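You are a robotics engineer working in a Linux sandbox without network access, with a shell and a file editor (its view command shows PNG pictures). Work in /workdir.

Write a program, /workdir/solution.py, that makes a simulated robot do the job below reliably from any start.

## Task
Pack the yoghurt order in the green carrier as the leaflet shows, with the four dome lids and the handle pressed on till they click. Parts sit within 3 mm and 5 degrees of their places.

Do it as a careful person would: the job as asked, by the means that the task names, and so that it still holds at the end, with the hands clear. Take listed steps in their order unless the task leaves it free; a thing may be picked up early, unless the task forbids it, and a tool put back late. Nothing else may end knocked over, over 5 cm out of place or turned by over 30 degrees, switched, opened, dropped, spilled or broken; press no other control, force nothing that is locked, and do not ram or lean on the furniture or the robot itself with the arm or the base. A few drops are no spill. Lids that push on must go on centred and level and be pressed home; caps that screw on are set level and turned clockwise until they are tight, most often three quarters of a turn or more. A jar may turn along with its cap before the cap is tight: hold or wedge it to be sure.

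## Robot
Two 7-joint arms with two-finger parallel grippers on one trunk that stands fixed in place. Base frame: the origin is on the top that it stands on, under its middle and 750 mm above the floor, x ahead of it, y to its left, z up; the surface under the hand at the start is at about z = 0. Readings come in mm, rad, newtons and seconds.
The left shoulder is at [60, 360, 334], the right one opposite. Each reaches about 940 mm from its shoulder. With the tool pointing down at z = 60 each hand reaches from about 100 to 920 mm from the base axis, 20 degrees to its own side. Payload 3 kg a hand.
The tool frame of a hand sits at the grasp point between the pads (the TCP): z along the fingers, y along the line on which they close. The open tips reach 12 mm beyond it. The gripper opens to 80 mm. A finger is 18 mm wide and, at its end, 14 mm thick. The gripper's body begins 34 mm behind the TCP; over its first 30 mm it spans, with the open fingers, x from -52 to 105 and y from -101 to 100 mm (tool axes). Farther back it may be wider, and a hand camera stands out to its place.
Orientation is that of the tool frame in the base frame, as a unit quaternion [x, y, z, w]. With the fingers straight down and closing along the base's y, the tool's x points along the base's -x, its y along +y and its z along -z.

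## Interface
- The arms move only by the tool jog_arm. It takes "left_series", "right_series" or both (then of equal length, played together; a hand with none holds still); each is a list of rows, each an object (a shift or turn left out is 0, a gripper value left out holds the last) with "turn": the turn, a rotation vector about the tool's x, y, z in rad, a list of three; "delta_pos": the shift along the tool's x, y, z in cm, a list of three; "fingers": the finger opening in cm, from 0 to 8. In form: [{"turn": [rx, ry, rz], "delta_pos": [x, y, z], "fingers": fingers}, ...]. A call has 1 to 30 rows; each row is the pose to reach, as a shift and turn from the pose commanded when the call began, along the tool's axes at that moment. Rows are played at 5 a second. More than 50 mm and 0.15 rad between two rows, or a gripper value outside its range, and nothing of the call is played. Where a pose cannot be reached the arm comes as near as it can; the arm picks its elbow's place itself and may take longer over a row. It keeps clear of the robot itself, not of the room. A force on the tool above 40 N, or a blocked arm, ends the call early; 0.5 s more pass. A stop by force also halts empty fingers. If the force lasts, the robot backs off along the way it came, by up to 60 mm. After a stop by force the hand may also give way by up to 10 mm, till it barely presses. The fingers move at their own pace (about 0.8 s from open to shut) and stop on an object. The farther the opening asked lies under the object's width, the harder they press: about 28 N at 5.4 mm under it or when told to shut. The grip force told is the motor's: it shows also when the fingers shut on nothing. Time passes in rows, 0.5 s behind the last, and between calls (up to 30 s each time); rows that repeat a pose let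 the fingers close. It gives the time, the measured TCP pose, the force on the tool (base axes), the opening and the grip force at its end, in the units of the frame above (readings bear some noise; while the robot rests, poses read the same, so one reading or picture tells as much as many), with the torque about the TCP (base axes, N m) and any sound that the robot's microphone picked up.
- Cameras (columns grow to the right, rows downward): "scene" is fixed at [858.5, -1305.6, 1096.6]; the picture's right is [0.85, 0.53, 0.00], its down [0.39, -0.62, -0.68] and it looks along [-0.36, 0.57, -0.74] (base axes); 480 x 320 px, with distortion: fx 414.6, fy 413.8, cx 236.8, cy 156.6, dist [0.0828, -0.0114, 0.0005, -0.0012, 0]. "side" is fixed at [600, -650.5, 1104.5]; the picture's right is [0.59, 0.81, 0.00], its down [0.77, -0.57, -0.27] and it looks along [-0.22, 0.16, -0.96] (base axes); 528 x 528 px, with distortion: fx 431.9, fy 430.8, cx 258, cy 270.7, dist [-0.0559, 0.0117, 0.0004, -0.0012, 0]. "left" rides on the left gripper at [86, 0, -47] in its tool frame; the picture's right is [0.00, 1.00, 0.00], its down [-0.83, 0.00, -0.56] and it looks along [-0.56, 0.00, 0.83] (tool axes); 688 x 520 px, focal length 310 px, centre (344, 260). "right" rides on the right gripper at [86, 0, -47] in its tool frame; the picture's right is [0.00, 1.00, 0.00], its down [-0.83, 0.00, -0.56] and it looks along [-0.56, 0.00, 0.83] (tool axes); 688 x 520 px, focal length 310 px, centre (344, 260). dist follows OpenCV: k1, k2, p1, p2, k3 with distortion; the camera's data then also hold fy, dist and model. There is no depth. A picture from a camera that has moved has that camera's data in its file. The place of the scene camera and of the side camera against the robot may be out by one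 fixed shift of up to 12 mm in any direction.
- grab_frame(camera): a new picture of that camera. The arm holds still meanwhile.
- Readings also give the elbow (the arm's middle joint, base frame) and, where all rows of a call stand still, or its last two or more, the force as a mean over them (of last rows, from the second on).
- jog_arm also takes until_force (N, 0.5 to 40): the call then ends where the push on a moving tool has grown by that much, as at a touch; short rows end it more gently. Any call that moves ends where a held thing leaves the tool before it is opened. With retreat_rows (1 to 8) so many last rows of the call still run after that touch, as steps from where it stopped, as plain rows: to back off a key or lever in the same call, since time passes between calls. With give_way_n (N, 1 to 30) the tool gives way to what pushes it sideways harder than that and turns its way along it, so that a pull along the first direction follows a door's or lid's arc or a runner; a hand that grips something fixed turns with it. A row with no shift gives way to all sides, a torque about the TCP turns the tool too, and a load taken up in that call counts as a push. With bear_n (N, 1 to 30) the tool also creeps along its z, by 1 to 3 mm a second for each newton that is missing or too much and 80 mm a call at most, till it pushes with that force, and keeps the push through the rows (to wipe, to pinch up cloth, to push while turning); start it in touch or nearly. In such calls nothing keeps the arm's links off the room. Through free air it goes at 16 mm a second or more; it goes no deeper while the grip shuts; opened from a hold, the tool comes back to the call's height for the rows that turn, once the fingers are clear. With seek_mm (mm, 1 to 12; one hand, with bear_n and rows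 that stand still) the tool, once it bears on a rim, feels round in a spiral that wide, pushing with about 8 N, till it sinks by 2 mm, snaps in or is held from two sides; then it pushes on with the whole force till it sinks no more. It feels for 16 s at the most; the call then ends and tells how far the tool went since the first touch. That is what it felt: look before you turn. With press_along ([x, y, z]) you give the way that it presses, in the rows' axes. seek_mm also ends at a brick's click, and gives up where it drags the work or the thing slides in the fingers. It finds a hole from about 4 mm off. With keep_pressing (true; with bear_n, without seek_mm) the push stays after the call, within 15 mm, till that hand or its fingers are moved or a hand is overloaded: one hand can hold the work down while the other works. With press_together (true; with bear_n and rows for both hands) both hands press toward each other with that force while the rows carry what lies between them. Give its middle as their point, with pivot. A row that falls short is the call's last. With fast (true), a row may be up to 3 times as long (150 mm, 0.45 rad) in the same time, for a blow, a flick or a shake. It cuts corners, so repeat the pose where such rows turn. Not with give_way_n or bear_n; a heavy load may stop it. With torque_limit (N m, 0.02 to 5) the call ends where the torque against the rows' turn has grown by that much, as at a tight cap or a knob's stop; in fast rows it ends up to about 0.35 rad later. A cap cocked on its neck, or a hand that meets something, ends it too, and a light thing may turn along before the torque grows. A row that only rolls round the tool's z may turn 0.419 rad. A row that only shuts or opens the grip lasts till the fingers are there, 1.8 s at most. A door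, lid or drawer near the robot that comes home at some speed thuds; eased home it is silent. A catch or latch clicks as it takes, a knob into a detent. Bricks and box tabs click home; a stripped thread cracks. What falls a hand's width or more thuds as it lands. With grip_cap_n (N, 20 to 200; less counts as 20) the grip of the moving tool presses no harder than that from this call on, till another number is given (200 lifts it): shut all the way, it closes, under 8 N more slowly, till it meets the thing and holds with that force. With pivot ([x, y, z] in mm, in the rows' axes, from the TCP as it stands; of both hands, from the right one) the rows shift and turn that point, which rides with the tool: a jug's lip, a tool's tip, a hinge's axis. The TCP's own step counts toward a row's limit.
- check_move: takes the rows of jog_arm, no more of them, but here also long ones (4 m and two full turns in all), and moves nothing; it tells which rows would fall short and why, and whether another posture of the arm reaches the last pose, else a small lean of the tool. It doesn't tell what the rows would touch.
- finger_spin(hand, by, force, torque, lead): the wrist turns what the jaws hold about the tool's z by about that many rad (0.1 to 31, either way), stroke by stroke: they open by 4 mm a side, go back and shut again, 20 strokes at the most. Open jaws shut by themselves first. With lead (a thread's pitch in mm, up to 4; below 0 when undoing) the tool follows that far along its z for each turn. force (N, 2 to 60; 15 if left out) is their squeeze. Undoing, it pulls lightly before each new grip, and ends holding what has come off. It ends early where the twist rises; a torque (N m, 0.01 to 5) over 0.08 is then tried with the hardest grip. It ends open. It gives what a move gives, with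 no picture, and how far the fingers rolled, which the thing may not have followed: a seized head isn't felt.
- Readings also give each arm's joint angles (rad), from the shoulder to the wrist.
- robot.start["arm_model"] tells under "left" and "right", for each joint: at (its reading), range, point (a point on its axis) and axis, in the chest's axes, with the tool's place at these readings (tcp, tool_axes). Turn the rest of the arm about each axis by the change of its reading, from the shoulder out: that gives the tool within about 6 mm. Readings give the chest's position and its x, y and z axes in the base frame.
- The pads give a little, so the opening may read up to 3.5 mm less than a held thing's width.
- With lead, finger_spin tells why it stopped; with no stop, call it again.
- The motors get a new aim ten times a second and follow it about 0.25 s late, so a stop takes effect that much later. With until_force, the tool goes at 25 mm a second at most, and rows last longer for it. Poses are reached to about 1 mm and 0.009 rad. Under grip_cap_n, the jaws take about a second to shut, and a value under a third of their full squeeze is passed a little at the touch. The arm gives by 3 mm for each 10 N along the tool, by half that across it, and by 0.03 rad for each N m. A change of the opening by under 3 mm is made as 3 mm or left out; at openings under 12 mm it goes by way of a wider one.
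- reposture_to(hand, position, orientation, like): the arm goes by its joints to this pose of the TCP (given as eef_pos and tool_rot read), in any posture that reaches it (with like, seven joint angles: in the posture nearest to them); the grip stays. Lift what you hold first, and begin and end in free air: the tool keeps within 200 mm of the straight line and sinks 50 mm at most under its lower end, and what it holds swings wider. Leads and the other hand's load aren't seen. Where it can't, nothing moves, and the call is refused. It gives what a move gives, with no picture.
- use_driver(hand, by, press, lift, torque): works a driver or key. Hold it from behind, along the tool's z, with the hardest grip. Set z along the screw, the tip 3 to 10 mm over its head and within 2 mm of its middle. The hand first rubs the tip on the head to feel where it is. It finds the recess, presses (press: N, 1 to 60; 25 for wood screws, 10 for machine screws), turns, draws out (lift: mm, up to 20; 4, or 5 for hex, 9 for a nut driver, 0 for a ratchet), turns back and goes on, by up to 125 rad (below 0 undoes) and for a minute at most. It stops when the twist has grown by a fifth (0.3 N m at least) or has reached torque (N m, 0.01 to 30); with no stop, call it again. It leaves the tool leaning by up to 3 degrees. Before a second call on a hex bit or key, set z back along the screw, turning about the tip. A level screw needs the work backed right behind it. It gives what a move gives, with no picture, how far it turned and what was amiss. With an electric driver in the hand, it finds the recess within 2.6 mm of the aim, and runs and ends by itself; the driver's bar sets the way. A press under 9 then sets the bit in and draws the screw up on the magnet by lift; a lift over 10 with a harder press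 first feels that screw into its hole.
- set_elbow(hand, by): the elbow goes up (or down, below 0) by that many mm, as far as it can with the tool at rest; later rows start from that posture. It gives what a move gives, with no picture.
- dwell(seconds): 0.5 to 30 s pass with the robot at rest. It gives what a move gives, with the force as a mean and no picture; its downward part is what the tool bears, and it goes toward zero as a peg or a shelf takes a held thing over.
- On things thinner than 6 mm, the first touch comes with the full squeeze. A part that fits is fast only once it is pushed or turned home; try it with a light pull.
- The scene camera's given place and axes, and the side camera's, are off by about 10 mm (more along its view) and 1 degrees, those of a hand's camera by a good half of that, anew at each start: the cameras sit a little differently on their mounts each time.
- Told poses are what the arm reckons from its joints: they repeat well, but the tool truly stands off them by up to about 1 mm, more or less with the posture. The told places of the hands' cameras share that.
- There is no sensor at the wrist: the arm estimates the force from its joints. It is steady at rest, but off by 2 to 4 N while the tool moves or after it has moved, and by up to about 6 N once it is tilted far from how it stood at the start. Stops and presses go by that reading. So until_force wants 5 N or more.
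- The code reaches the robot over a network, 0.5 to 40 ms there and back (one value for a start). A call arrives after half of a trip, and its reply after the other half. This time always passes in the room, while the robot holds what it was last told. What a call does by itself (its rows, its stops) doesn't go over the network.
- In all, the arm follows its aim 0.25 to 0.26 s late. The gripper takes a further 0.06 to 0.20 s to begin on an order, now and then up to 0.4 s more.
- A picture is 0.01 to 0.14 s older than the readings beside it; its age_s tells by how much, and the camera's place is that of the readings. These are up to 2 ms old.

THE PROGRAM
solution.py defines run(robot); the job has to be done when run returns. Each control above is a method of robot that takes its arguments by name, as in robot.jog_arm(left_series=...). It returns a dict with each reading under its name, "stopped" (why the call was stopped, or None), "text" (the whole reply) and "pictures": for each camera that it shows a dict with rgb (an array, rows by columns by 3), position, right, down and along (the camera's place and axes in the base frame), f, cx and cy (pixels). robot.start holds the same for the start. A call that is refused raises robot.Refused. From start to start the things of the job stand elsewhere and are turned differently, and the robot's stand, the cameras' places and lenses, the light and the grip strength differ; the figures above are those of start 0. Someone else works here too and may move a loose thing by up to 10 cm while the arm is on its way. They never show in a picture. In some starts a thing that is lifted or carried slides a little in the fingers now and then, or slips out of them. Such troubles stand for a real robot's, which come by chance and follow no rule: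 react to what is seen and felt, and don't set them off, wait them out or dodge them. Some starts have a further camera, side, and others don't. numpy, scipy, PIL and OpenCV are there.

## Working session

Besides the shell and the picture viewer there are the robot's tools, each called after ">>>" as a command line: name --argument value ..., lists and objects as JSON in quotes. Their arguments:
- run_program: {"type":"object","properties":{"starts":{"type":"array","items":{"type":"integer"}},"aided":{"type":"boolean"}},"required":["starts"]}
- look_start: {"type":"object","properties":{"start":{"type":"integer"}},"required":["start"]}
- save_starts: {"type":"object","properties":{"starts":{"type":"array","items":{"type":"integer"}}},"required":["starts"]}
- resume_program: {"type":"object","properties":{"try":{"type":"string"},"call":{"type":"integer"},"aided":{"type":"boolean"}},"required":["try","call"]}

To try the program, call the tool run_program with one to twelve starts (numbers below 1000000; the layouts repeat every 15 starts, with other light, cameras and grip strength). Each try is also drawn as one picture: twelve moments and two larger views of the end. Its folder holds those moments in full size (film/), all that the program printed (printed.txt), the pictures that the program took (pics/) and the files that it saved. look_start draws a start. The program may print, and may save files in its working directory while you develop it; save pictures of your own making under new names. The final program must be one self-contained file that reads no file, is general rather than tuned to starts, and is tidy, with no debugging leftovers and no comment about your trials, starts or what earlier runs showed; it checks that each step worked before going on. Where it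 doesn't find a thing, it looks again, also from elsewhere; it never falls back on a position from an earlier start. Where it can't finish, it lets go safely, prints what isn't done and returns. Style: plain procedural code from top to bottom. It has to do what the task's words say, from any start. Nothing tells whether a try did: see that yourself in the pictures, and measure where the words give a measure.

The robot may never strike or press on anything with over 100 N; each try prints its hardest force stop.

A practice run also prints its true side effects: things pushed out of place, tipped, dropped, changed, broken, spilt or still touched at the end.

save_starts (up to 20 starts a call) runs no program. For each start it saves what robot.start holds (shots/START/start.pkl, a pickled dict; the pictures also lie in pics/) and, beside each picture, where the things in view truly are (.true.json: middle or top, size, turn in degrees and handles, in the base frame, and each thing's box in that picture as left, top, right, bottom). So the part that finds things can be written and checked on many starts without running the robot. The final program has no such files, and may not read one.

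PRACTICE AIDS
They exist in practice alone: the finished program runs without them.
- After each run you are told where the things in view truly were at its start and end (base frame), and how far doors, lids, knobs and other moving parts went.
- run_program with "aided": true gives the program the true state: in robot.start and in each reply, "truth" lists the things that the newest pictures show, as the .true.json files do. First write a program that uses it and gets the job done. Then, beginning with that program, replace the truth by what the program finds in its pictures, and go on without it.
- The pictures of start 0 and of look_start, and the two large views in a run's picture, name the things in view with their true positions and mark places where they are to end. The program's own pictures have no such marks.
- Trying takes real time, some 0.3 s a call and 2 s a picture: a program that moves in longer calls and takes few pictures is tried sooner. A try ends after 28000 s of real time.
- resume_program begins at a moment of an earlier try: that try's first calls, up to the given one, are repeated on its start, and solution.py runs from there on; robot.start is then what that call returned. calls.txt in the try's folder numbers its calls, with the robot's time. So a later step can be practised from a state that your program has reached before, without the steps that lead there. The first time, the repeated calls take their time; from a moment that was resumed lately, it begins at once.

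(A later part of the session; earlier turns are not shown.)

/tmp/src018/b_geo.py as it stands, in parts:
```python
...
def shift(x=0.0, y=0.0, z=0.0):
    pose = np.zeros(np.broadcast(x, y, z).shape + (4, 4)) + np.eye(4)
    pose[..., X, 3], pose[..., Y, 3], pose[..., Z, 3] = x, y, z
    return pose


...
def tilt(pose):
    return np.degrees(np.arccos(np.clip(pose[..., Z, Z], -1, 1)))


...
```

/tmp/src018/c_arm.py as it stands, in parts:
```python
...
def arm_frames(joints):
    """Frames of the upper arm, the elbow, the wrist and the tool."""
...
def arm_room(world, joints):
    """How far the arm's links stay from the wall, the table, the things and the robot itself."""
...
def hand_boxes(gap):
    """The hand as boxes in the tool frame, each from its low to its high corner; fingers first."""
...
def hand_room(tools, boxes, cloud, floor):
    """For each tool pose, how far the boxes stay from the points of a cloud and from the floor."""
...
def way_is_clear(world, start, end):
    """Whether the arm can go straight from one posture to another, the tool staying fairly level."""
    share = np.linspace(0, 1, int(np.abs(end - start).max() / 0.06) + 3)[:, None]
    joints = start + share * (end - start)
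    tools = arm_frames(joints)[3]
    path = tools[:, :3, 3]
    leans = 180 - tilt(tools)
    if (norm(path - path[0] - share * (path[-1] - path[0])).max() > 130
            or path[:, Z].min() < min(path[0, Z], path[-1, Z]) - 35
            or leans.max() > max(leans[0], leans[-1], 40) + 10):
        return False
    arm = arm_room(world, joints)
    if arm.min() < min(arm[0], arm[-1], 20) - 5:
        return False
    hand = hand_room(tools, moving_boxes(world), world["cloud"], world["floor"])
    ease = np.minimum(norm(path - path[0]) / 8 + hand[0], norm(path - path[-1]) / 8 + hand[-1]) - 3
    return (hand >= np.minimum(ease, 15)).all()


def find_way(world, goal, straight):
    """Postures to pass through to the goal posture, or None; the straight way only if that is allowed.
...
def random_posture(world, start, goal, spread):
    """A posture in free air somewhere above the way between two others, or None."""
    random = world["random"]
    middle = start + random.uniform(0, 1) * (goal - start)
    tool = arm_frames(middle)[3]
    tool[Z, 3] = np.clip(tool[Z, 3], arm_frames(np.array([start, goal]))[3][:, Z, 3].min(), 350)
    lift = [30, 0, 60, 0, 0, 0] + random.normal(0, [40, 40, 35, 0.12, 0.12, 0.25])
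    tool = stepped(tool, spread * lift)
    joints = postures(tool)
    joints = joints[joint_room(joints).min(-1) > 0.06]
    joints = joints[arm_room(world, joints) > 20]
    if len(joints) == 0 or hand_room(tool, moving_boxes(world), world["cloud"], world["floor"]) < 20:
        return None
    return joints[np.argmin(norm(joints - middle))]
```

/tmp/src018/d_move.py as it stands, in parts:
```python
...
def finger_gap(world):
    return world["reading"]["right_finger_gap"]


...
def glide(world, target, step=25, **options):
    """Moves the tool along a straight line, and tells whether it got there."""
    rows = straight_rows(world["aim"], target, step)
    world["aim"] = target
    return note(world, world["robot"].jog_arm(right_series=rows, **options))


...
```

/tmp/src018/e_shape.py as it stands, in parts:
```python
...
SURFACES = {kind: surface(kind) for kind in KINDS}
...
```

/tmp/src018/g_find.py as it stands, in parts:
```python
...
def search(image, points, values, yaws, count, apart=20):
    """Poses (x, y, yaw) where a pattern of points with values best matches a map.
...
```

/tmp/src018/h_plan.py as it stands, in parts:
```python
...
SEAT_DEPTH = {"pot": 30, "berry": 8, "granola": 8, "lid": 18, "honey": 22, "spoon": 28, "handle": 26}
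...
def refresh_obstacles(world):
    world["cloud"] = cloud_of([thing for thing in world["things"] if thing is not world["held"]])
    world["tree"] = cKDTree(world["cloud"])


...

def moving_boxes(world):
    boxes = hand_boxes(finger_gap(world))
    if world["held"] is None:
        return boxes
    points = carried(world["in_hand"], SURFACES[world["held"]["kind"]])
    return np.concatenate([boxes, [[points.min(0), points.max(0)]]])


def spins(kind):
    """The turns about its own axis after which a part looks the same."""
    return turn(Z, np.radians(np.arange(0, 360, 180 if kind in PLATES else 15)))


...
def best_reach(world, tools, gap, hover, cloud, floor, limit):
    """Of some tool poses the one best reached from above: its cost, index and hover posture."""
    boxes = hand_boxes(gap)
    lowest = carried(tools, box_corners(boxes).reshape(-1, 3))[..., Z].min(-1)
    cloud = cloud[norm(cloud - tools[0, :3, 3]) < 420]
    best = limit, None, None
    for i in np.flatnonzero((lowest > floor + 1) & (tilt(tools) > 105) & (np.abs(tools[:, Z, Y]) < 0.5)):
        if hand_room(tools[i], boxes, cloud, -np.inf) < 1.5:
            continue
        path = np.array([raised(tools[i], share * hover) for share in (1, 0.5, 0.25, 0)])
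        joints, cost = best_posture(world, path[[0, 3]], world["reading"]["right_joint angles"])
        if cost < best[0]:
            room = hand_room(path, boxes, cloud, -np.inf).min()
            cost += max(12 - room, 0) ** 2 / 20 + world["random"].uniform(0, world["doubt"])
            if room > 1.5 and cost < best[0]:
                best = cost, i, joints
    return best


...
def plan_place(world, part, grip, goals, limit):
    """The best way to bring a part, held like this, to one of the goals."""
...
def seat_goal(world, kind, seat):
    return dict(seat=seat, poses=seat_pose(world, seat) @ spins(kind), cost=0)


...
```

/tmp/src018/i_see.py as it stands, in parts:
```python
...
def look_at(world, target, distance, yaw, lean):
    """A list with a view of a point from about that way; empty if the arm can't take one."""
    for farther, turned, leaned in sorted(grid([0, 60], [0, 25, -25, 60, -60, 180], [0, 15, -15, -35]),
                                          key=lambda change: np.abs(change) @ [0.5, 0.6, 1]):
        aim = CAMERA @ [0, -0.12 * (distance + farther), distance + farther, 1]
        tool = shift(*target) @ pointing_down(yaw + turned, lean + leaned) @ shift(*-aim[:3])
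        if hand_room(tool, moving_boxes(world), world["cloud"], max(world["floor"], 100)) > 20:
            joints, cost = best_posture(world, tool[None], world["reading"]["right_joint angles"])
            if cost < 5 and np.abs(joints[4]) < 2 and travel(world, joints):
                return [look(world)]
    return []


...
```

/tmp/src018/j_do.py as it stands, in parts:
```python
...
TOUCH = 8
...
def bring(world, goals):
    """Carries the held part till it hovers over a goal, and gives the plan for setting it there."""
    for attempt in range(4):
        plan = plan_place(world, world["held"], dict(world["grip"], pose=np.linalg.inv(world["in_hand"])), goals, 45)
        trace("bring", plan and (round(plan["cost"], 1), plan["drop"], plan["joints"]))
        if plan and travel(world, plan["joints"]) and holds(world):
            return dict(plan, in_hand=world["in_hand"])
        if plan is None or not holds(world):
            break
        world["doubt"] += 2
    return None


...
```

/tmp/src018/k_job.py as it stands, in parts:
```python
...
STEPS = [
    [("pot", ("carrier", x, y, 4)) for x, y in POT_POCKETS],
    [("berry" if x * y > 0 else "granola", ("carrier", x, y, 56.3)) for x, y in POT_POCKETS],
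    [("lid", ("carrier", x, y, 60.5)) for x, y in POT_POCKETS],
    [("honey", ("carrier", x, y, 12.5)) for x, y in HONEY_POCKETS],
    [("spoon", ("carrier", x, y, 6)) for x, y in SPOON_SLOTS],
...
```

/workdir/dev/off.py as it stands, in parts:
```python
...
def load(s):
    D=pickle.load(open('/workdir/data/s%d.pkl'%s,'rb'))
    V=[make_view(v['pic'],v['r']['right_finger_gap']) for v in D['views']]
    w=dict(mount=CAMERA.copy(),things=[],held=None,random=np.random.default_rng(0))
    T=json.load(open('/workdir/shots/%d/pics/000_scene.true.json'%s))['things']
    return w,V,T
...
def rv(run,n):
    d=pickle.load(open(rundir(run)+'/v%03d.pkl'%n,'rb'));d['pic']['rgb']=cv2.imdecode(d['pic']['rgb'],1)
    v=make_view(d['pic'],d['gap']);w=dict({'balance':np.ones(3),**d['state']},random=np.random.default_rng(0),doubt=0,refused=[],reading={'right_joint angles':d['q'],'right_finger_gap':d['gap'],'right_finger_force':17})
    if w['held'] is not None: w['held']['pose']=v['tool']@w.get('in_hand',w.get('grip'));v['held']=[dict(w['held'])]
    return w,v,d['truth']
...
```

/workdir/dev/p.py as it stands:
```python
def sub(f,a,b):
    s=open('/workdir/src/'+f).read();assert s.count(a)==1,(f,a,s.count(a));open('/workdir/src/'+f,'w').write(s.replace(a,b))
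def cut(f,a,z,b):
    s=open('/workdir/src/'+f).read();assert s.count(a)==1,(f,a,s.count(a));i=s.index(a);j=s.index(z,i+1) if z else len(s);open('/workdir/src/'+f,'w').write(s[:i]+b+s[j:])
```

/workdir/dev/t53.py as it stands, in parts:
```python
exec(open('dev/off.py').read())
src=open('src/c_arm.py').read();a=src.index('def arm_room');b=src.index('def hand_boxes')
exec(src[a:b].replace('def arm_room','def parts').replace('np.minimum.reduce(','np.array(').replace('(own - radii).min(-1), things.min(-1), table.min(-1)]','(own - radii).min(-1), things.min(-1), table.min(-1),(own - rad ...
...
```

View /workdir/runs/023_start132/film.png

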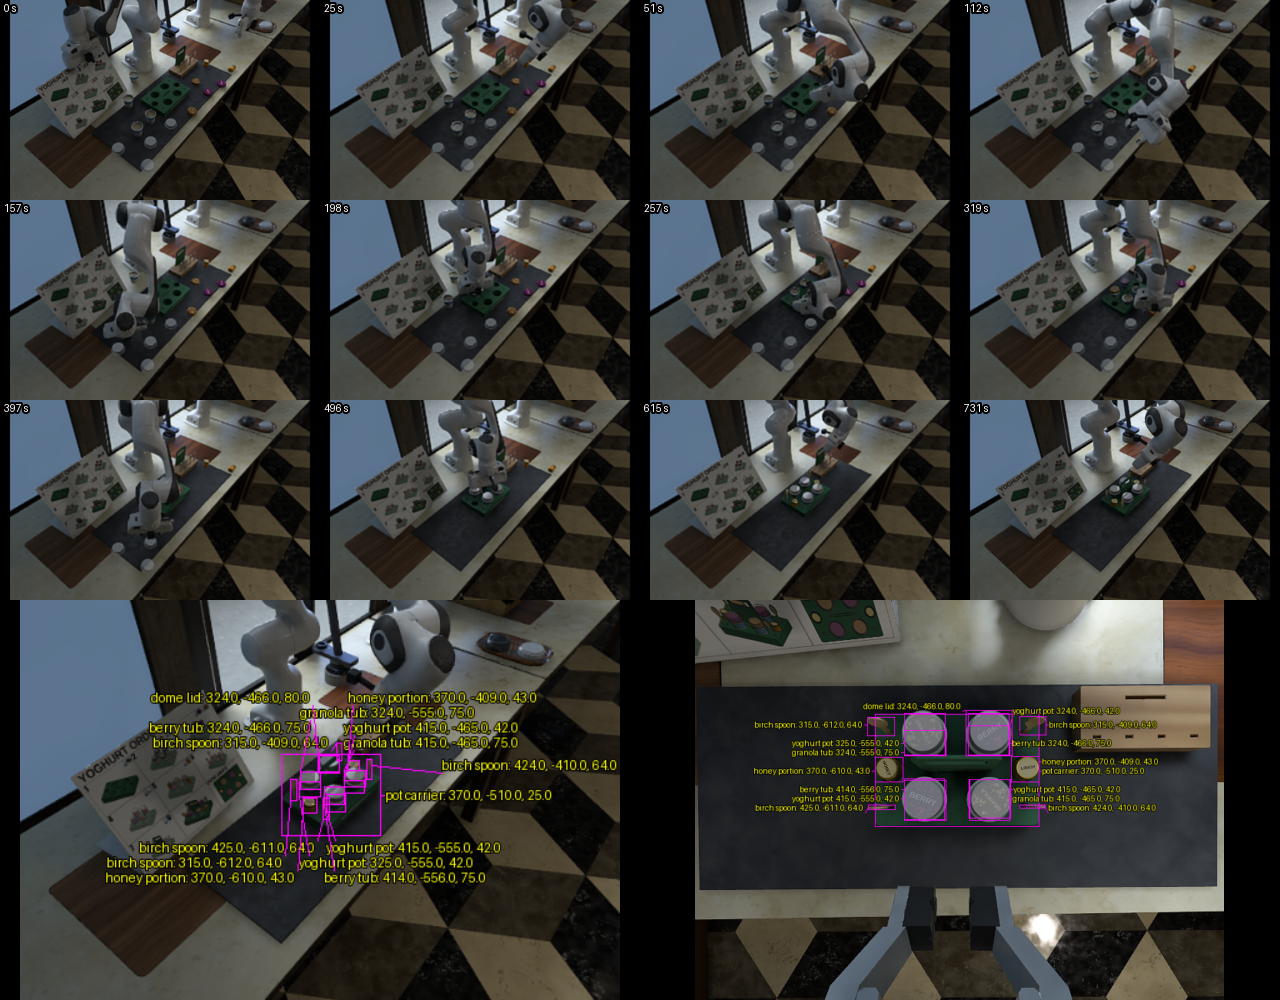

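```bash
cd /workdir; sed -n '424,433p' runs/023_start132/calls.txt | cut -c1-420; cat dev/t61.py; cat dev/off.py | head -60; ls runs/023_start132 | grep -v '^v[0-9]'
```

```text
424 667.6 s jog_arm
425 670.2 s jog_arm
426 672.0 s jog_arm
427 672.0 s grab_frame
428 675.1 s reposture_to
429 677.0 s reposture_to
430 678.0 s reposture_to
431 678.9 s reposture_to
432 678.9 s grab_frame
433 680.3 s jog_arm
exec(open('dev/off.py').read())
ims=[]
for a in sys.argv[1:]:
    run,n=a.split(',');w,v,T=rv(run,int(n));im=draw(w,v,[],1);cv2.putText(im,a,(4,20),0,.7,(255,255,0),2);ims.append(im)
sheet(ims,2)
import pickle,time,sys,json,glob
for f in sorted(glob.glob(__import__('os').environ.get('SRC','/workdir/src')+'/[a-y]_*.py')): exec(compile(open(f).read(),f,'exec'))
np.set_printoptions(precision=2,suppress=True,linewidth=200)
cv2.setNumThreads(1)
def load(s):
    D=pickle.load(open('/workdir/data/s%d.pkl'%s,'rb'))
    V=[make_view(v['pic'],v['r']['right_finger_gap']) for v in D['views']]
    w=dict(mount=CAMERA.copy(),things=[],held=None,random=np.random.default_rng(0))
    T=json.load(open('/workdir/shots/%d/pics/000_scene.true.json'%s))['things']
    return w,V,T
def draw(w,view,things,sc=2,ctr=None,half=None,col=(255,0,0),others=()):
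    rgb=(255*(view['rgb']/255.)**0.75).astype('uint8')
    if ctr is None: M=np.array([[sc,0,0],[0,sc,0.]]);size=(int(688*sc),int(520*sc))
    else:
        u=project(w,view,np.array([ctr],float))[0];M=np.array([[sc,0,half*sc-u[0]*sc],[0,sc,half*sc-u[1]*sc]]);size=(int(2*half*sc),)*2
    im=cv2.warpAffine(rgb,M,size,flags=cv2.INTER_CUBIC)
    for t in things:
        P=carried(t['pose'],edges(t['kind'],(np.linalg.inv(t['pose'])@camera_pose(w,view))[:3,3])[0])
        P=P[in_sight(w,dict(view,held=[]),P,[o for o in others if o is not t])]
        if len(P)==0: continue
        for u in project(w,view,P):
            u=M@np.r_[u,1]
            if np.abs(u).max()<5000: cv2.circle(im,(int(round(u[0]*16)),int(round(u[1]*16))),12,col,-1,cv2.LINE_AA,4)
    return im
def sheet(ims,n,f='/workdir/pics/m.png'):
    ims=list(ims)
    while len(ims)%n: ims.append(ims[0]*0)
    cv2.imwrite(f,np.vstack([np.hstack(ims[i:i+n]) for i in range(0,len(ims),n)])[...,::-1])
def yaw_of(P): return np.degrees(np.arctan2(P[1,0],P[0,0]))
def pk(f):
    d=pickle.load(open(f,'rb'));return make_view(d['pic'],d['r']['right_finger_gap'])
VERB=False
def trace(*a):
    if VERB: print('   ',*a)
NAME={'pot':'yoghurt pot','berry':'berry tub','granola':'granola tub','honey':'honey portion','lid':'dome lid','spoon':'birch spoon','carrier':'pot carrier'}
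def report(w,T):
    out=[]
    for kind in COUNTS:
        txt=kind[:3]+':'
        for t in things_of(w,kind):
            tr=min(T,key=lambda a:norm(centre(t)-a['centre']));d=centre(t)-tr['centre']
            txt+=' %.2f'%t.get('score',0)+('(e%.1f z%.1f t%d/%d)'%(norm(d[:2]),d[2],tilt(t['pose']),tr['tilt']) if norm(d)<12 and tr['name']==NAME.get(kind) else '[%d,%d,%.0f t%d]'%(*centre(t),tilt(t['pose'])))
        out.append(txt+' MISSING'*missing(w,kind))
    return out
def rundir(run): return glob.glob('/workdir/runs/%03d_*'%run)[0] if isinstance(run,int) else '/workdir/runs/%03d_start%s'%(int(run.split(':')[0]),run.split(':')[1])
def rv(run,n):
    d=pickle.load(open(rundir(run)+'/v%03d.pkl'%n,'rb'));d['pic']['rgb']=cv2.imdecode(d['pic']['rgb'],1)
    v=make_view(d['pic'],d['gap']);w=dict({'balance':np.ones(3),**d['state']},random=np.random.default_rng(0),doubt=0,refused=[],reading={'right_joint angles':d['q'],'right_finger_gap':d['gap'],'right_finger_force':17})
    if w['held'] is not None: w['held']['pose']=v['tool']@w.get('in_hand',w.get('grip'));v['held']=[dict(w['held'])]
    return w,v,d['truth']
def turned(*a): return ()
def truth(*a): return ''
calls.txt
film
film.png
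log.txt
pics
printed.txt
solution.py
```

```bash
cd /workdir; export OMP_NUM_THREADS=1; python3 dev/t61.py 23:132,136 23:132,137 23:132,138 23:132,149; cat > /tmp/a.py <<'E'
exec(open('dev/off.py').read())
w,v,T=rv('23:132',136); refresh_obstacles(w)
print('q0',np.array(w['reading']['right_joint angles']), v['tool'][:3,3])
w2,v2,T=rv('23:132',137)
goal=np.array(w2['reading']['right_joint angles']);print('q1',goal, v2['tool'][:3,3])
print('clear straight',way_is_clear(w,np.array(w['reading']['right_joint angles']),goal))
q0=np.array(w['reading']['right_joint angles'])
J=q0+np.linspace(0,1,12)[:,None]*(goal-q0);Tl=arm_frames(J)[3]
print(np.c_[Tl[:,:3,3],tilt(Tl),hand_room(Tl,moving_boxes(w),w['cloud'],8),arm_room(w,J)])
for s in range(5):
    w['random']=np.random.default_rng(s);print(np.array(find_way(w,goal,True)))
E
python3 /tmp/a.py
```

```text
q0 [ 1.01 -0.25 -0.04  2.75 -0.46  1.43 -0.35] [ 259.43 -219.84  205.08]
q1 [ 0.77 -0.53 -1.54  2.55  0.16  1.18  0.86] [ 370.82 -510.2   199.09]
clear straight False
[[ 259.82 -219.49  205.44  130.29    7.38   71.38]
 [ 275.82 -232.1   207.63  135.62    9.89   92.94]
 [ 292.12 -246.19  210.21  140.57   14.98   86.54]
 [ 308.63 -262.41  213.04  144.8    19.07   82.07]
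 [ 325.02 -281.42  215.87  147.87   30.     80.7 ]
 [ 340.73 -303.75  218.36  149.36   30.     82.29]
 [ 355.01 -329.79  220.1   149.02   30.     86.62]
 [ 366.94 -359.69  220.58  146.96   20.47   83.74]
 [ 375.53 -393.3   219.29  143.58   -1.46   76.64]
 [ 379.73 -430.18  215.67  139.35   -1.93   69.42]
 [ 378.57 -469.55  209.22  134.71   -1.99   62.08]
 [ 371.16 -510.35  199.5   129.98   -0.55   54.64]]
[[ 0.83 -0.59 -1.06  2.56 -0.06  1.43  0.43]
 [ 0.74 -0.61 -1.33  2.38  0.06  1.55  0.85]
 [ 0.77 -0.53 -1.54  2.55  0.16  1.18  0.86]]
[[ 0.99 -0.46 -1.48  2.24  0.07  1.55  0.68]
 [ 0.58 -0.58 -1.46  2.45  0.27  1.38  0.72]
 [ 0.77 -0.53 -1.54  2.55  0.16  1.18  0.86]]
[[ 0.96 -0.3  -1.28  2.18  0.05  1.64  0.56]
 [ 0.77 -0.53 -1.54  2.55  0.16  1.18  0.86]]
[[ 0.74 -0.56 -1.25  2.35  0.05  1.48  0.81]
 [ 0.77 -0.53 -1.54  2.55  0.16  1.18  0.86]]
[[ 0.79 -0.47 -1.04  2.44 -0.17  1.56  0.3 ]
 [ 0.66 -0.61 -1.32  2.47  0.1   1.34  0.94]
 [ 0.77 -0.53 -1.54  2.55  0.16  1.18  0.86]]
```

View /workdir/pics/m.png

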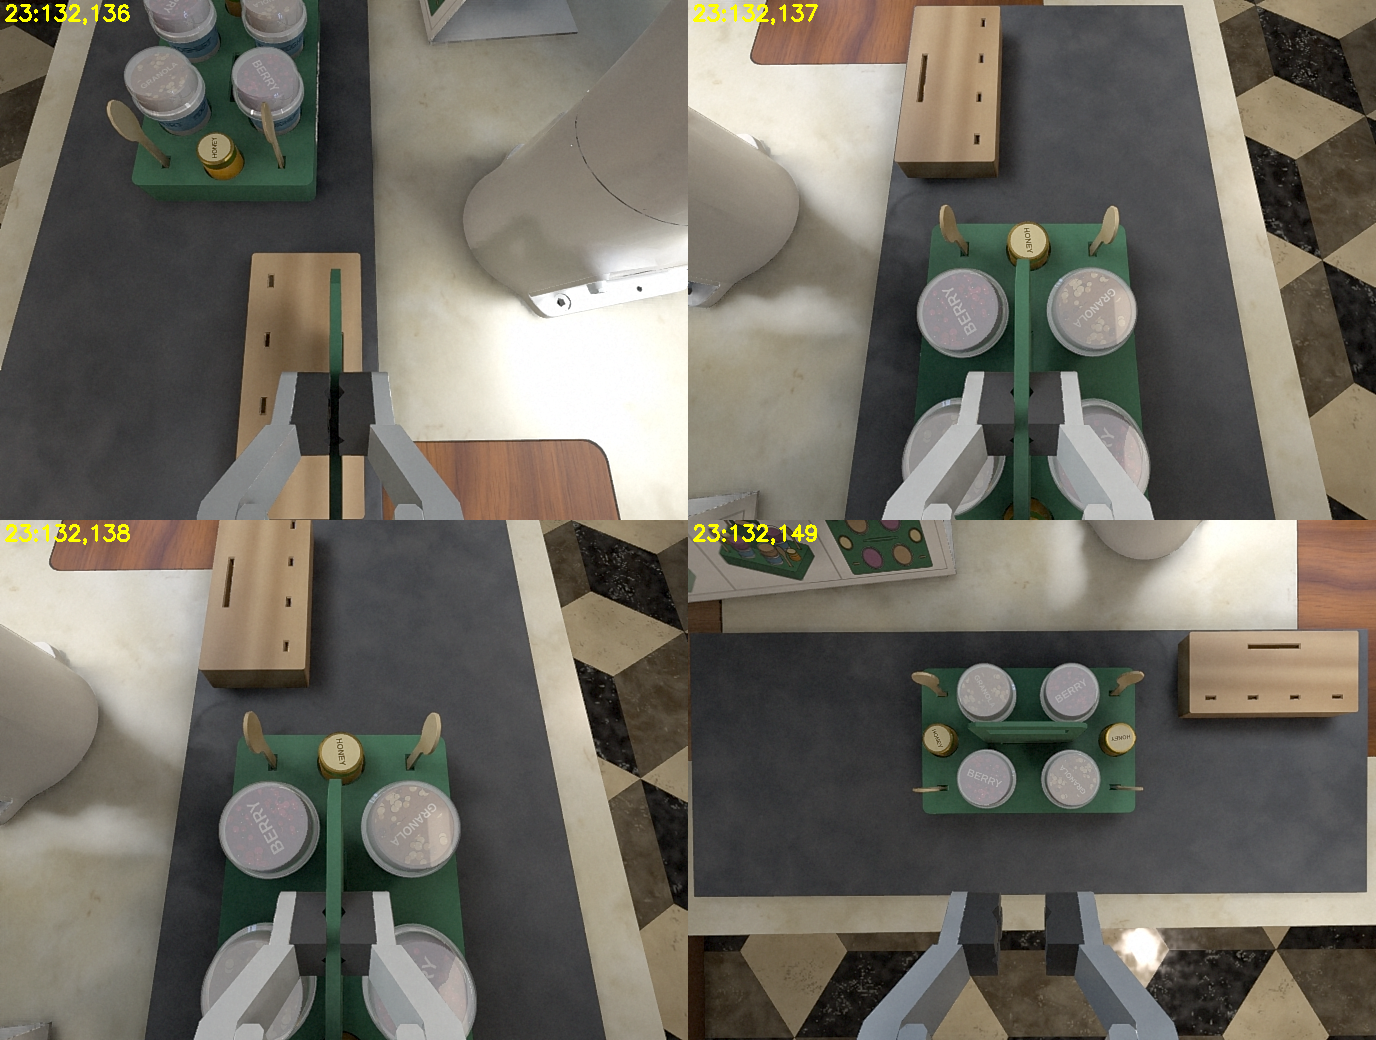

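```bash
cd /workdir; export OMP_NUM_THREADS=1; cat dev/p.py; python3 - <<'E'
exec(open('/workdir/dev/p.py').read())
cut('h_plan.py','def moving_boxes(world):','def spins(kind):','''def moving_room(world, tools, floor):
    """For each tool pose, how far the hand and what it holds stay from the things and from a floor."""
    room = hand_room(tools, hand_boxes(finger_gap(world)), world["cloud"], floor)
    if world["held"] is None:
        return room
    points = SURFACES[world["held"]["kind"]]
    box = np.array([[points.min(0), points.max(0)]])
    return np.minimum(room, hand_room(tools @ world["in_hand"], box, world["cloud"], floor))


''')
sub('c_arm.py','hand = hand_room(tools, moving_boxes(world), world["cloud"], world["floor"])','hand = moving_room(world, tools, world["floor"])')
sub('c_arm.py','hand_room(tool, moving_boxes(world), world["cloud"], world["floor"]) < 20','moving_room(world, tool, world["floor"]) < 20')
sub('i_see.py','hand_room(tool, moving_boxes(world), world["cloud"], max(world["floor"], 100)) > 20','moving_room(world, tool, max(world["floor"], 100)) > 20')
sub('c_arm.py','max() / 0.06) + 3','max() / 0.04) + 3')
E
grep -n "moving_room\|moving_boxes" src/*.py; python3 - <<'E'
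import pickle,glob
for s in (63,):
    for f in glob.glob('/workdir/shots/%d/start.pkl'%s): d=pickle.load(open(f,'rb'));print(s,d['right_elbow'])
import numpy as np
print(sorted(round(pickle.load(open(f,'rb'))['right_elbow'][0]) for f in glob.glob('/workdir/shots/*/start.pkl'))[:20])
E
head -12 runs/023_start63/log.txt | cut -c1-150
```

```text
def sub(f,a,b):
    s=open('/workdir/src/'+f).read();assert s.count(a)==1,(f,a,s.count(a));open('/workdir/src/'+f,'w').write(s.replace(a,b))
def cut(f,a,z,b):
    s=open('/workdir/src/'+f).read();assert s.count(a)==1,(f,a,s.count(a));i=s.index(a);j=s.index(z,i+1) if z else len(s);open('/workdir/src/'+f,'w').write(s[:i]+b+s[j:])
src/c_arm.py:137:    hand = moving_room(world, tools, world["floor"])
src/c_arm.py:184:    if len(joints) == 0 or moving_room(world, tool, world["floor"]) < 20:
src/h_plan.py:39:def moving_room(world, tools, floor):
src/i_see.py:15:        if moving_room(world, tool, max(world["floor"], 100)) > 20:
63 [-130.1, -409.8, 594.9]
[-169, -168, -157, -149, -149, -134, -130, -128, -123, -116, -115, -113, -110, -110, -108, -100, -100, -90, -88, -85]
   2.4 c3 left [-0.2 -0.4 -0.1] [-0. -0. -0.] [ 0.6  0.5  0.2  1.4 -0.1  1.3  0.8]
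   5.3 c4 left [-0.6  0.1  0.1] [-0.1  0.1  0. ] [ 0.2 -0.4 -0.2  2.4 -0.1  1.1  0. ]
   9.5 c7    view 0
  11.3 c9    view 1
  13.0 c11    view 2
  14.9 c13    view 3
  16.8 c15    view 4
  18.9 c17    view 5
  20.9 c19    view 6
  22.9 c21    view 7
  24.0 c23    view 8
  25.3 c25    view 9
```

```bash
cd /workdir; export OMP_NUM_THREADS=1; cat > dev/t74.py <<'E'
# carries: re-plan each recorded bring.  t74.py 'glob' kinds [hover dict]
exec(open('dev/off.py').read())
import re,collections
if len(sys.argv)>3: exec(sys.argv[3])
R=collections.defaultdict(list)
for d in sorted(glob.glob('runs/'+sys.argv[1])):
    run='%d:%s'%(int(d[5:8]),d.split('start')[1]);n=0;seat=None;first=False
    for l in open(d+'/log.txt'):
        m=re.search(r' view (\d+)',l)
        if m: n=int(m.group(1))
        m=re.search(r'PLAN (\w+) \((-?\d+), (-?\d+)\).* (True|False)$',l)
        if m: kind=m.group(1);seat=[s for st in STEPS for k,s in st if k==kind and s[1:3]==(int(m.group(2)),int(m.group(3)))][0];first=m.group(4)=='True'
        if ' bring ' in l and first and kind in sys.argv[2].split(','):
            first=False
            w,v,T=rv(run,n)
            if w['held'] is None: continue
            w['things']=[t for t in w['things']];refresh_obstacles(w)
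            t0=time.time()
            p=plan_place(w,w['held'],dict(w['grip'],pose=np.linalg.inv(w['in_hand'])),[seat_goal(w,kind,seat)],45)
            if p is None: R[kind].append((np.nan,np.nan,np.nan,np.nan,np.nan));print(run,n,kind,'no plan');continue
            t0=time.time();way=find_way(w,p['joints'],True)
            room=moving_room(w,arm_frames(p['joints'][None])[3],8)[0]
            if way is None: print(run,n,kind,'NO WAY',room)
            R[kind].append((p['cost'],p['drop'],len(way) if way else np.nan,time.time()-t0,room))
for k,a in R.items():
    a=np.array(a);print(k,len(a),'cost',np.nanmean(a[:,0]).round(2),np.nanmax(a[:,0]).round(1),'drop',np.nanmean(a[:,1]).round(1),'legs',np.nanmean(a[:,2]).round(2),'time',np.nanmean(a[:,3]).round(2),np.nanmax(a[:,3]).round(1),'room min',np.nanmin(a[:,4]).round(1),np.nanmean(a[:,4]).round(1))
E
(python3 dev/t74.py '023_*' spoon,handle,honey > /tmp/o1 2>&1 &  python3 dev/t74.py '023_*' spoon,handle,honey 'PLACE_HOVER=60' > /tmp/o2 2>&1; wait); cat /tmp/o1; echo; cat /tmp/o2
```

```text
honey 24 cost 3.53 11.4 drop 7.7 legs 2.25 time 0.97 10.8 room min 15.0 16.6
spoon 48 cost 2.97 7.2 drop 12.7 legs 2.25 time 0.32 1.5 room min 11.9 14.1
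handle 12 cost 0.96 1.7 drop 0.0 legs 2.42 time 1.53 5.1 room min 9.7 10.8

honey 24 cost 3.49 12.1 drop 7.7 legs 1.62 time 0.18 0.8 room min 22.6 24.1
spoon 48 cost 3.0 7.7 drop 12.7 legs 1.98 time 0.15 0.4 room min 19.5 21.5
handle 12 cost 0.96 1.8 drop 0.0 legs 2.08 time 0.23 0.3 room min 17.8 18.8
```

```bash
cd /workdir; export OMP_NUM_THREADS=1; (python3 dev/t74.py '023_*' pot,berry,granola,lid > /tmp/o1 2>&1 &  python3 dev/t74.py '023_*' pot,berry,granola,lid 'PLACE_HOVER=60' > /tmp/o2 2>&1; wait); cat /tmp/o1; echo; cat /tmp/o2; grep -n "HOVER" src/*.py | cut -c1-170
```

```text
pot 48 cost 0.48 1.7 drop 0.5 legs 1.79 time 0.11 0.5 room min 19.9 23.8
berry 24 cost 0.43 1.0 drop 0.0 legs 1.54 time 0.07 0.2 room min 24.9 25.2
granola 24 cost 0.46 1.0 drop 0.0 legs 1.58 time 0.07 0.2 room min 25.0 25.3
lid 48 cost 0.58 1.3 drop 0.0 legs 1.21 time 0.06 0.4 room min 24.9 25.6

pot 48 cost 0.44 1.7 drop 0.5 legs 1.5 time 0.08 0.4 room min 30.0 30.0
berry 24 cost 0.43 0.9 drop 0.0 legs 1.04 time 0.02 0.1 room min 30.0 30.0
granola 24 cost 0.44 1.0 drop 0.0 legs 1.0 time 0.02 0.0 room min 30.0 30.0
lid 48 cost 0.57 1.2 drop 0.0 legs 1.06 time 0.04 0.3 room min 30.0 30.0
src/h_plan.py:25:PICK_HOVER, PLACE_HOVER, LOOSE = 60, 25, 9
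src/h_plan.py:128:    cost, i, joints = best_reach(world, tools, grip["opening"], PICK_HOVER, cloud, floor, limit)
src/h_plan.py:142:            hover = SEAT_DEPTH[kind] - drop + PLACE_HOVER if block else PICK_HOVER
src/j_do.py:68:            let_go(world, grip["opening"], 5 if height else PICK_HOVER - 32)
src/j_do.py:83:        let_go(world, grip["opening"], PICK_HOVER)
src/j_do.py:87:    glide(world, raised(world["aim"], PICK_HOVER), 12)
src/j_do.py:206:            glide(world, shift(z=PICK_HOVER) @ target, 8)
src/j_do.py:210:            let_go(world, world["grip"]["opening"], PICK_HOVER)
src/j_do.py:269:        glide(world, shift(z=PLACE_HOVER) @ world["aim"], 8)
```

```bash
cd /workdir; sed -i 's/^PICK_HOVER, PLACE_HOVER, LOOSE = 60, 25, 9$/HOVER = 60  # how high over its place the hand begins a straight way down\nLOOSE = 9  # by how much the fingers open to let go in the carrier/; s/PICK_HOVER/HOVER/g; s/PLACE_HOVER/HOVER/g' src/*.py; python3 - <<'E'
exec(open('/workdir/dev/p.py').read())
sub('h_plan.py','hover = SEAT_DEPTH[kind] - drop + HOVER if block else HOVER','hover = HOVER + (SEAT_DEPTH[kind] - drop if block else 0)')
sub('h_plan.py','for share in (1, 0.5, 0.25, 0)])','for share in (1, 0.5, 0.25, 0.1, 0)])')
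sub('h_plan.py','path[[0, 3]]','path[[0, -1]]')
sub('j_do.py','''            break
        world["doubt"] += 2
''','''            break
        glide(world, shift(z=30) @ world["aim"], 10, until_force=2 * TOUCH)
        world["doubt"] += 2
''')
E
echo "DROP_P=dict(pot=.12,berry=.15,granola=.15,lid=.2,honey=.35,spoon=.15,handle=.3);MAXD=4" > dev/x6.py
cat dev/x6.py dev/x5.py > /tmp/x.py; sh dev/build.sh /tmp/x.py; rm -rf /tmp/src024; cp -r src /tmp/src024
```

```text
(no output)
```

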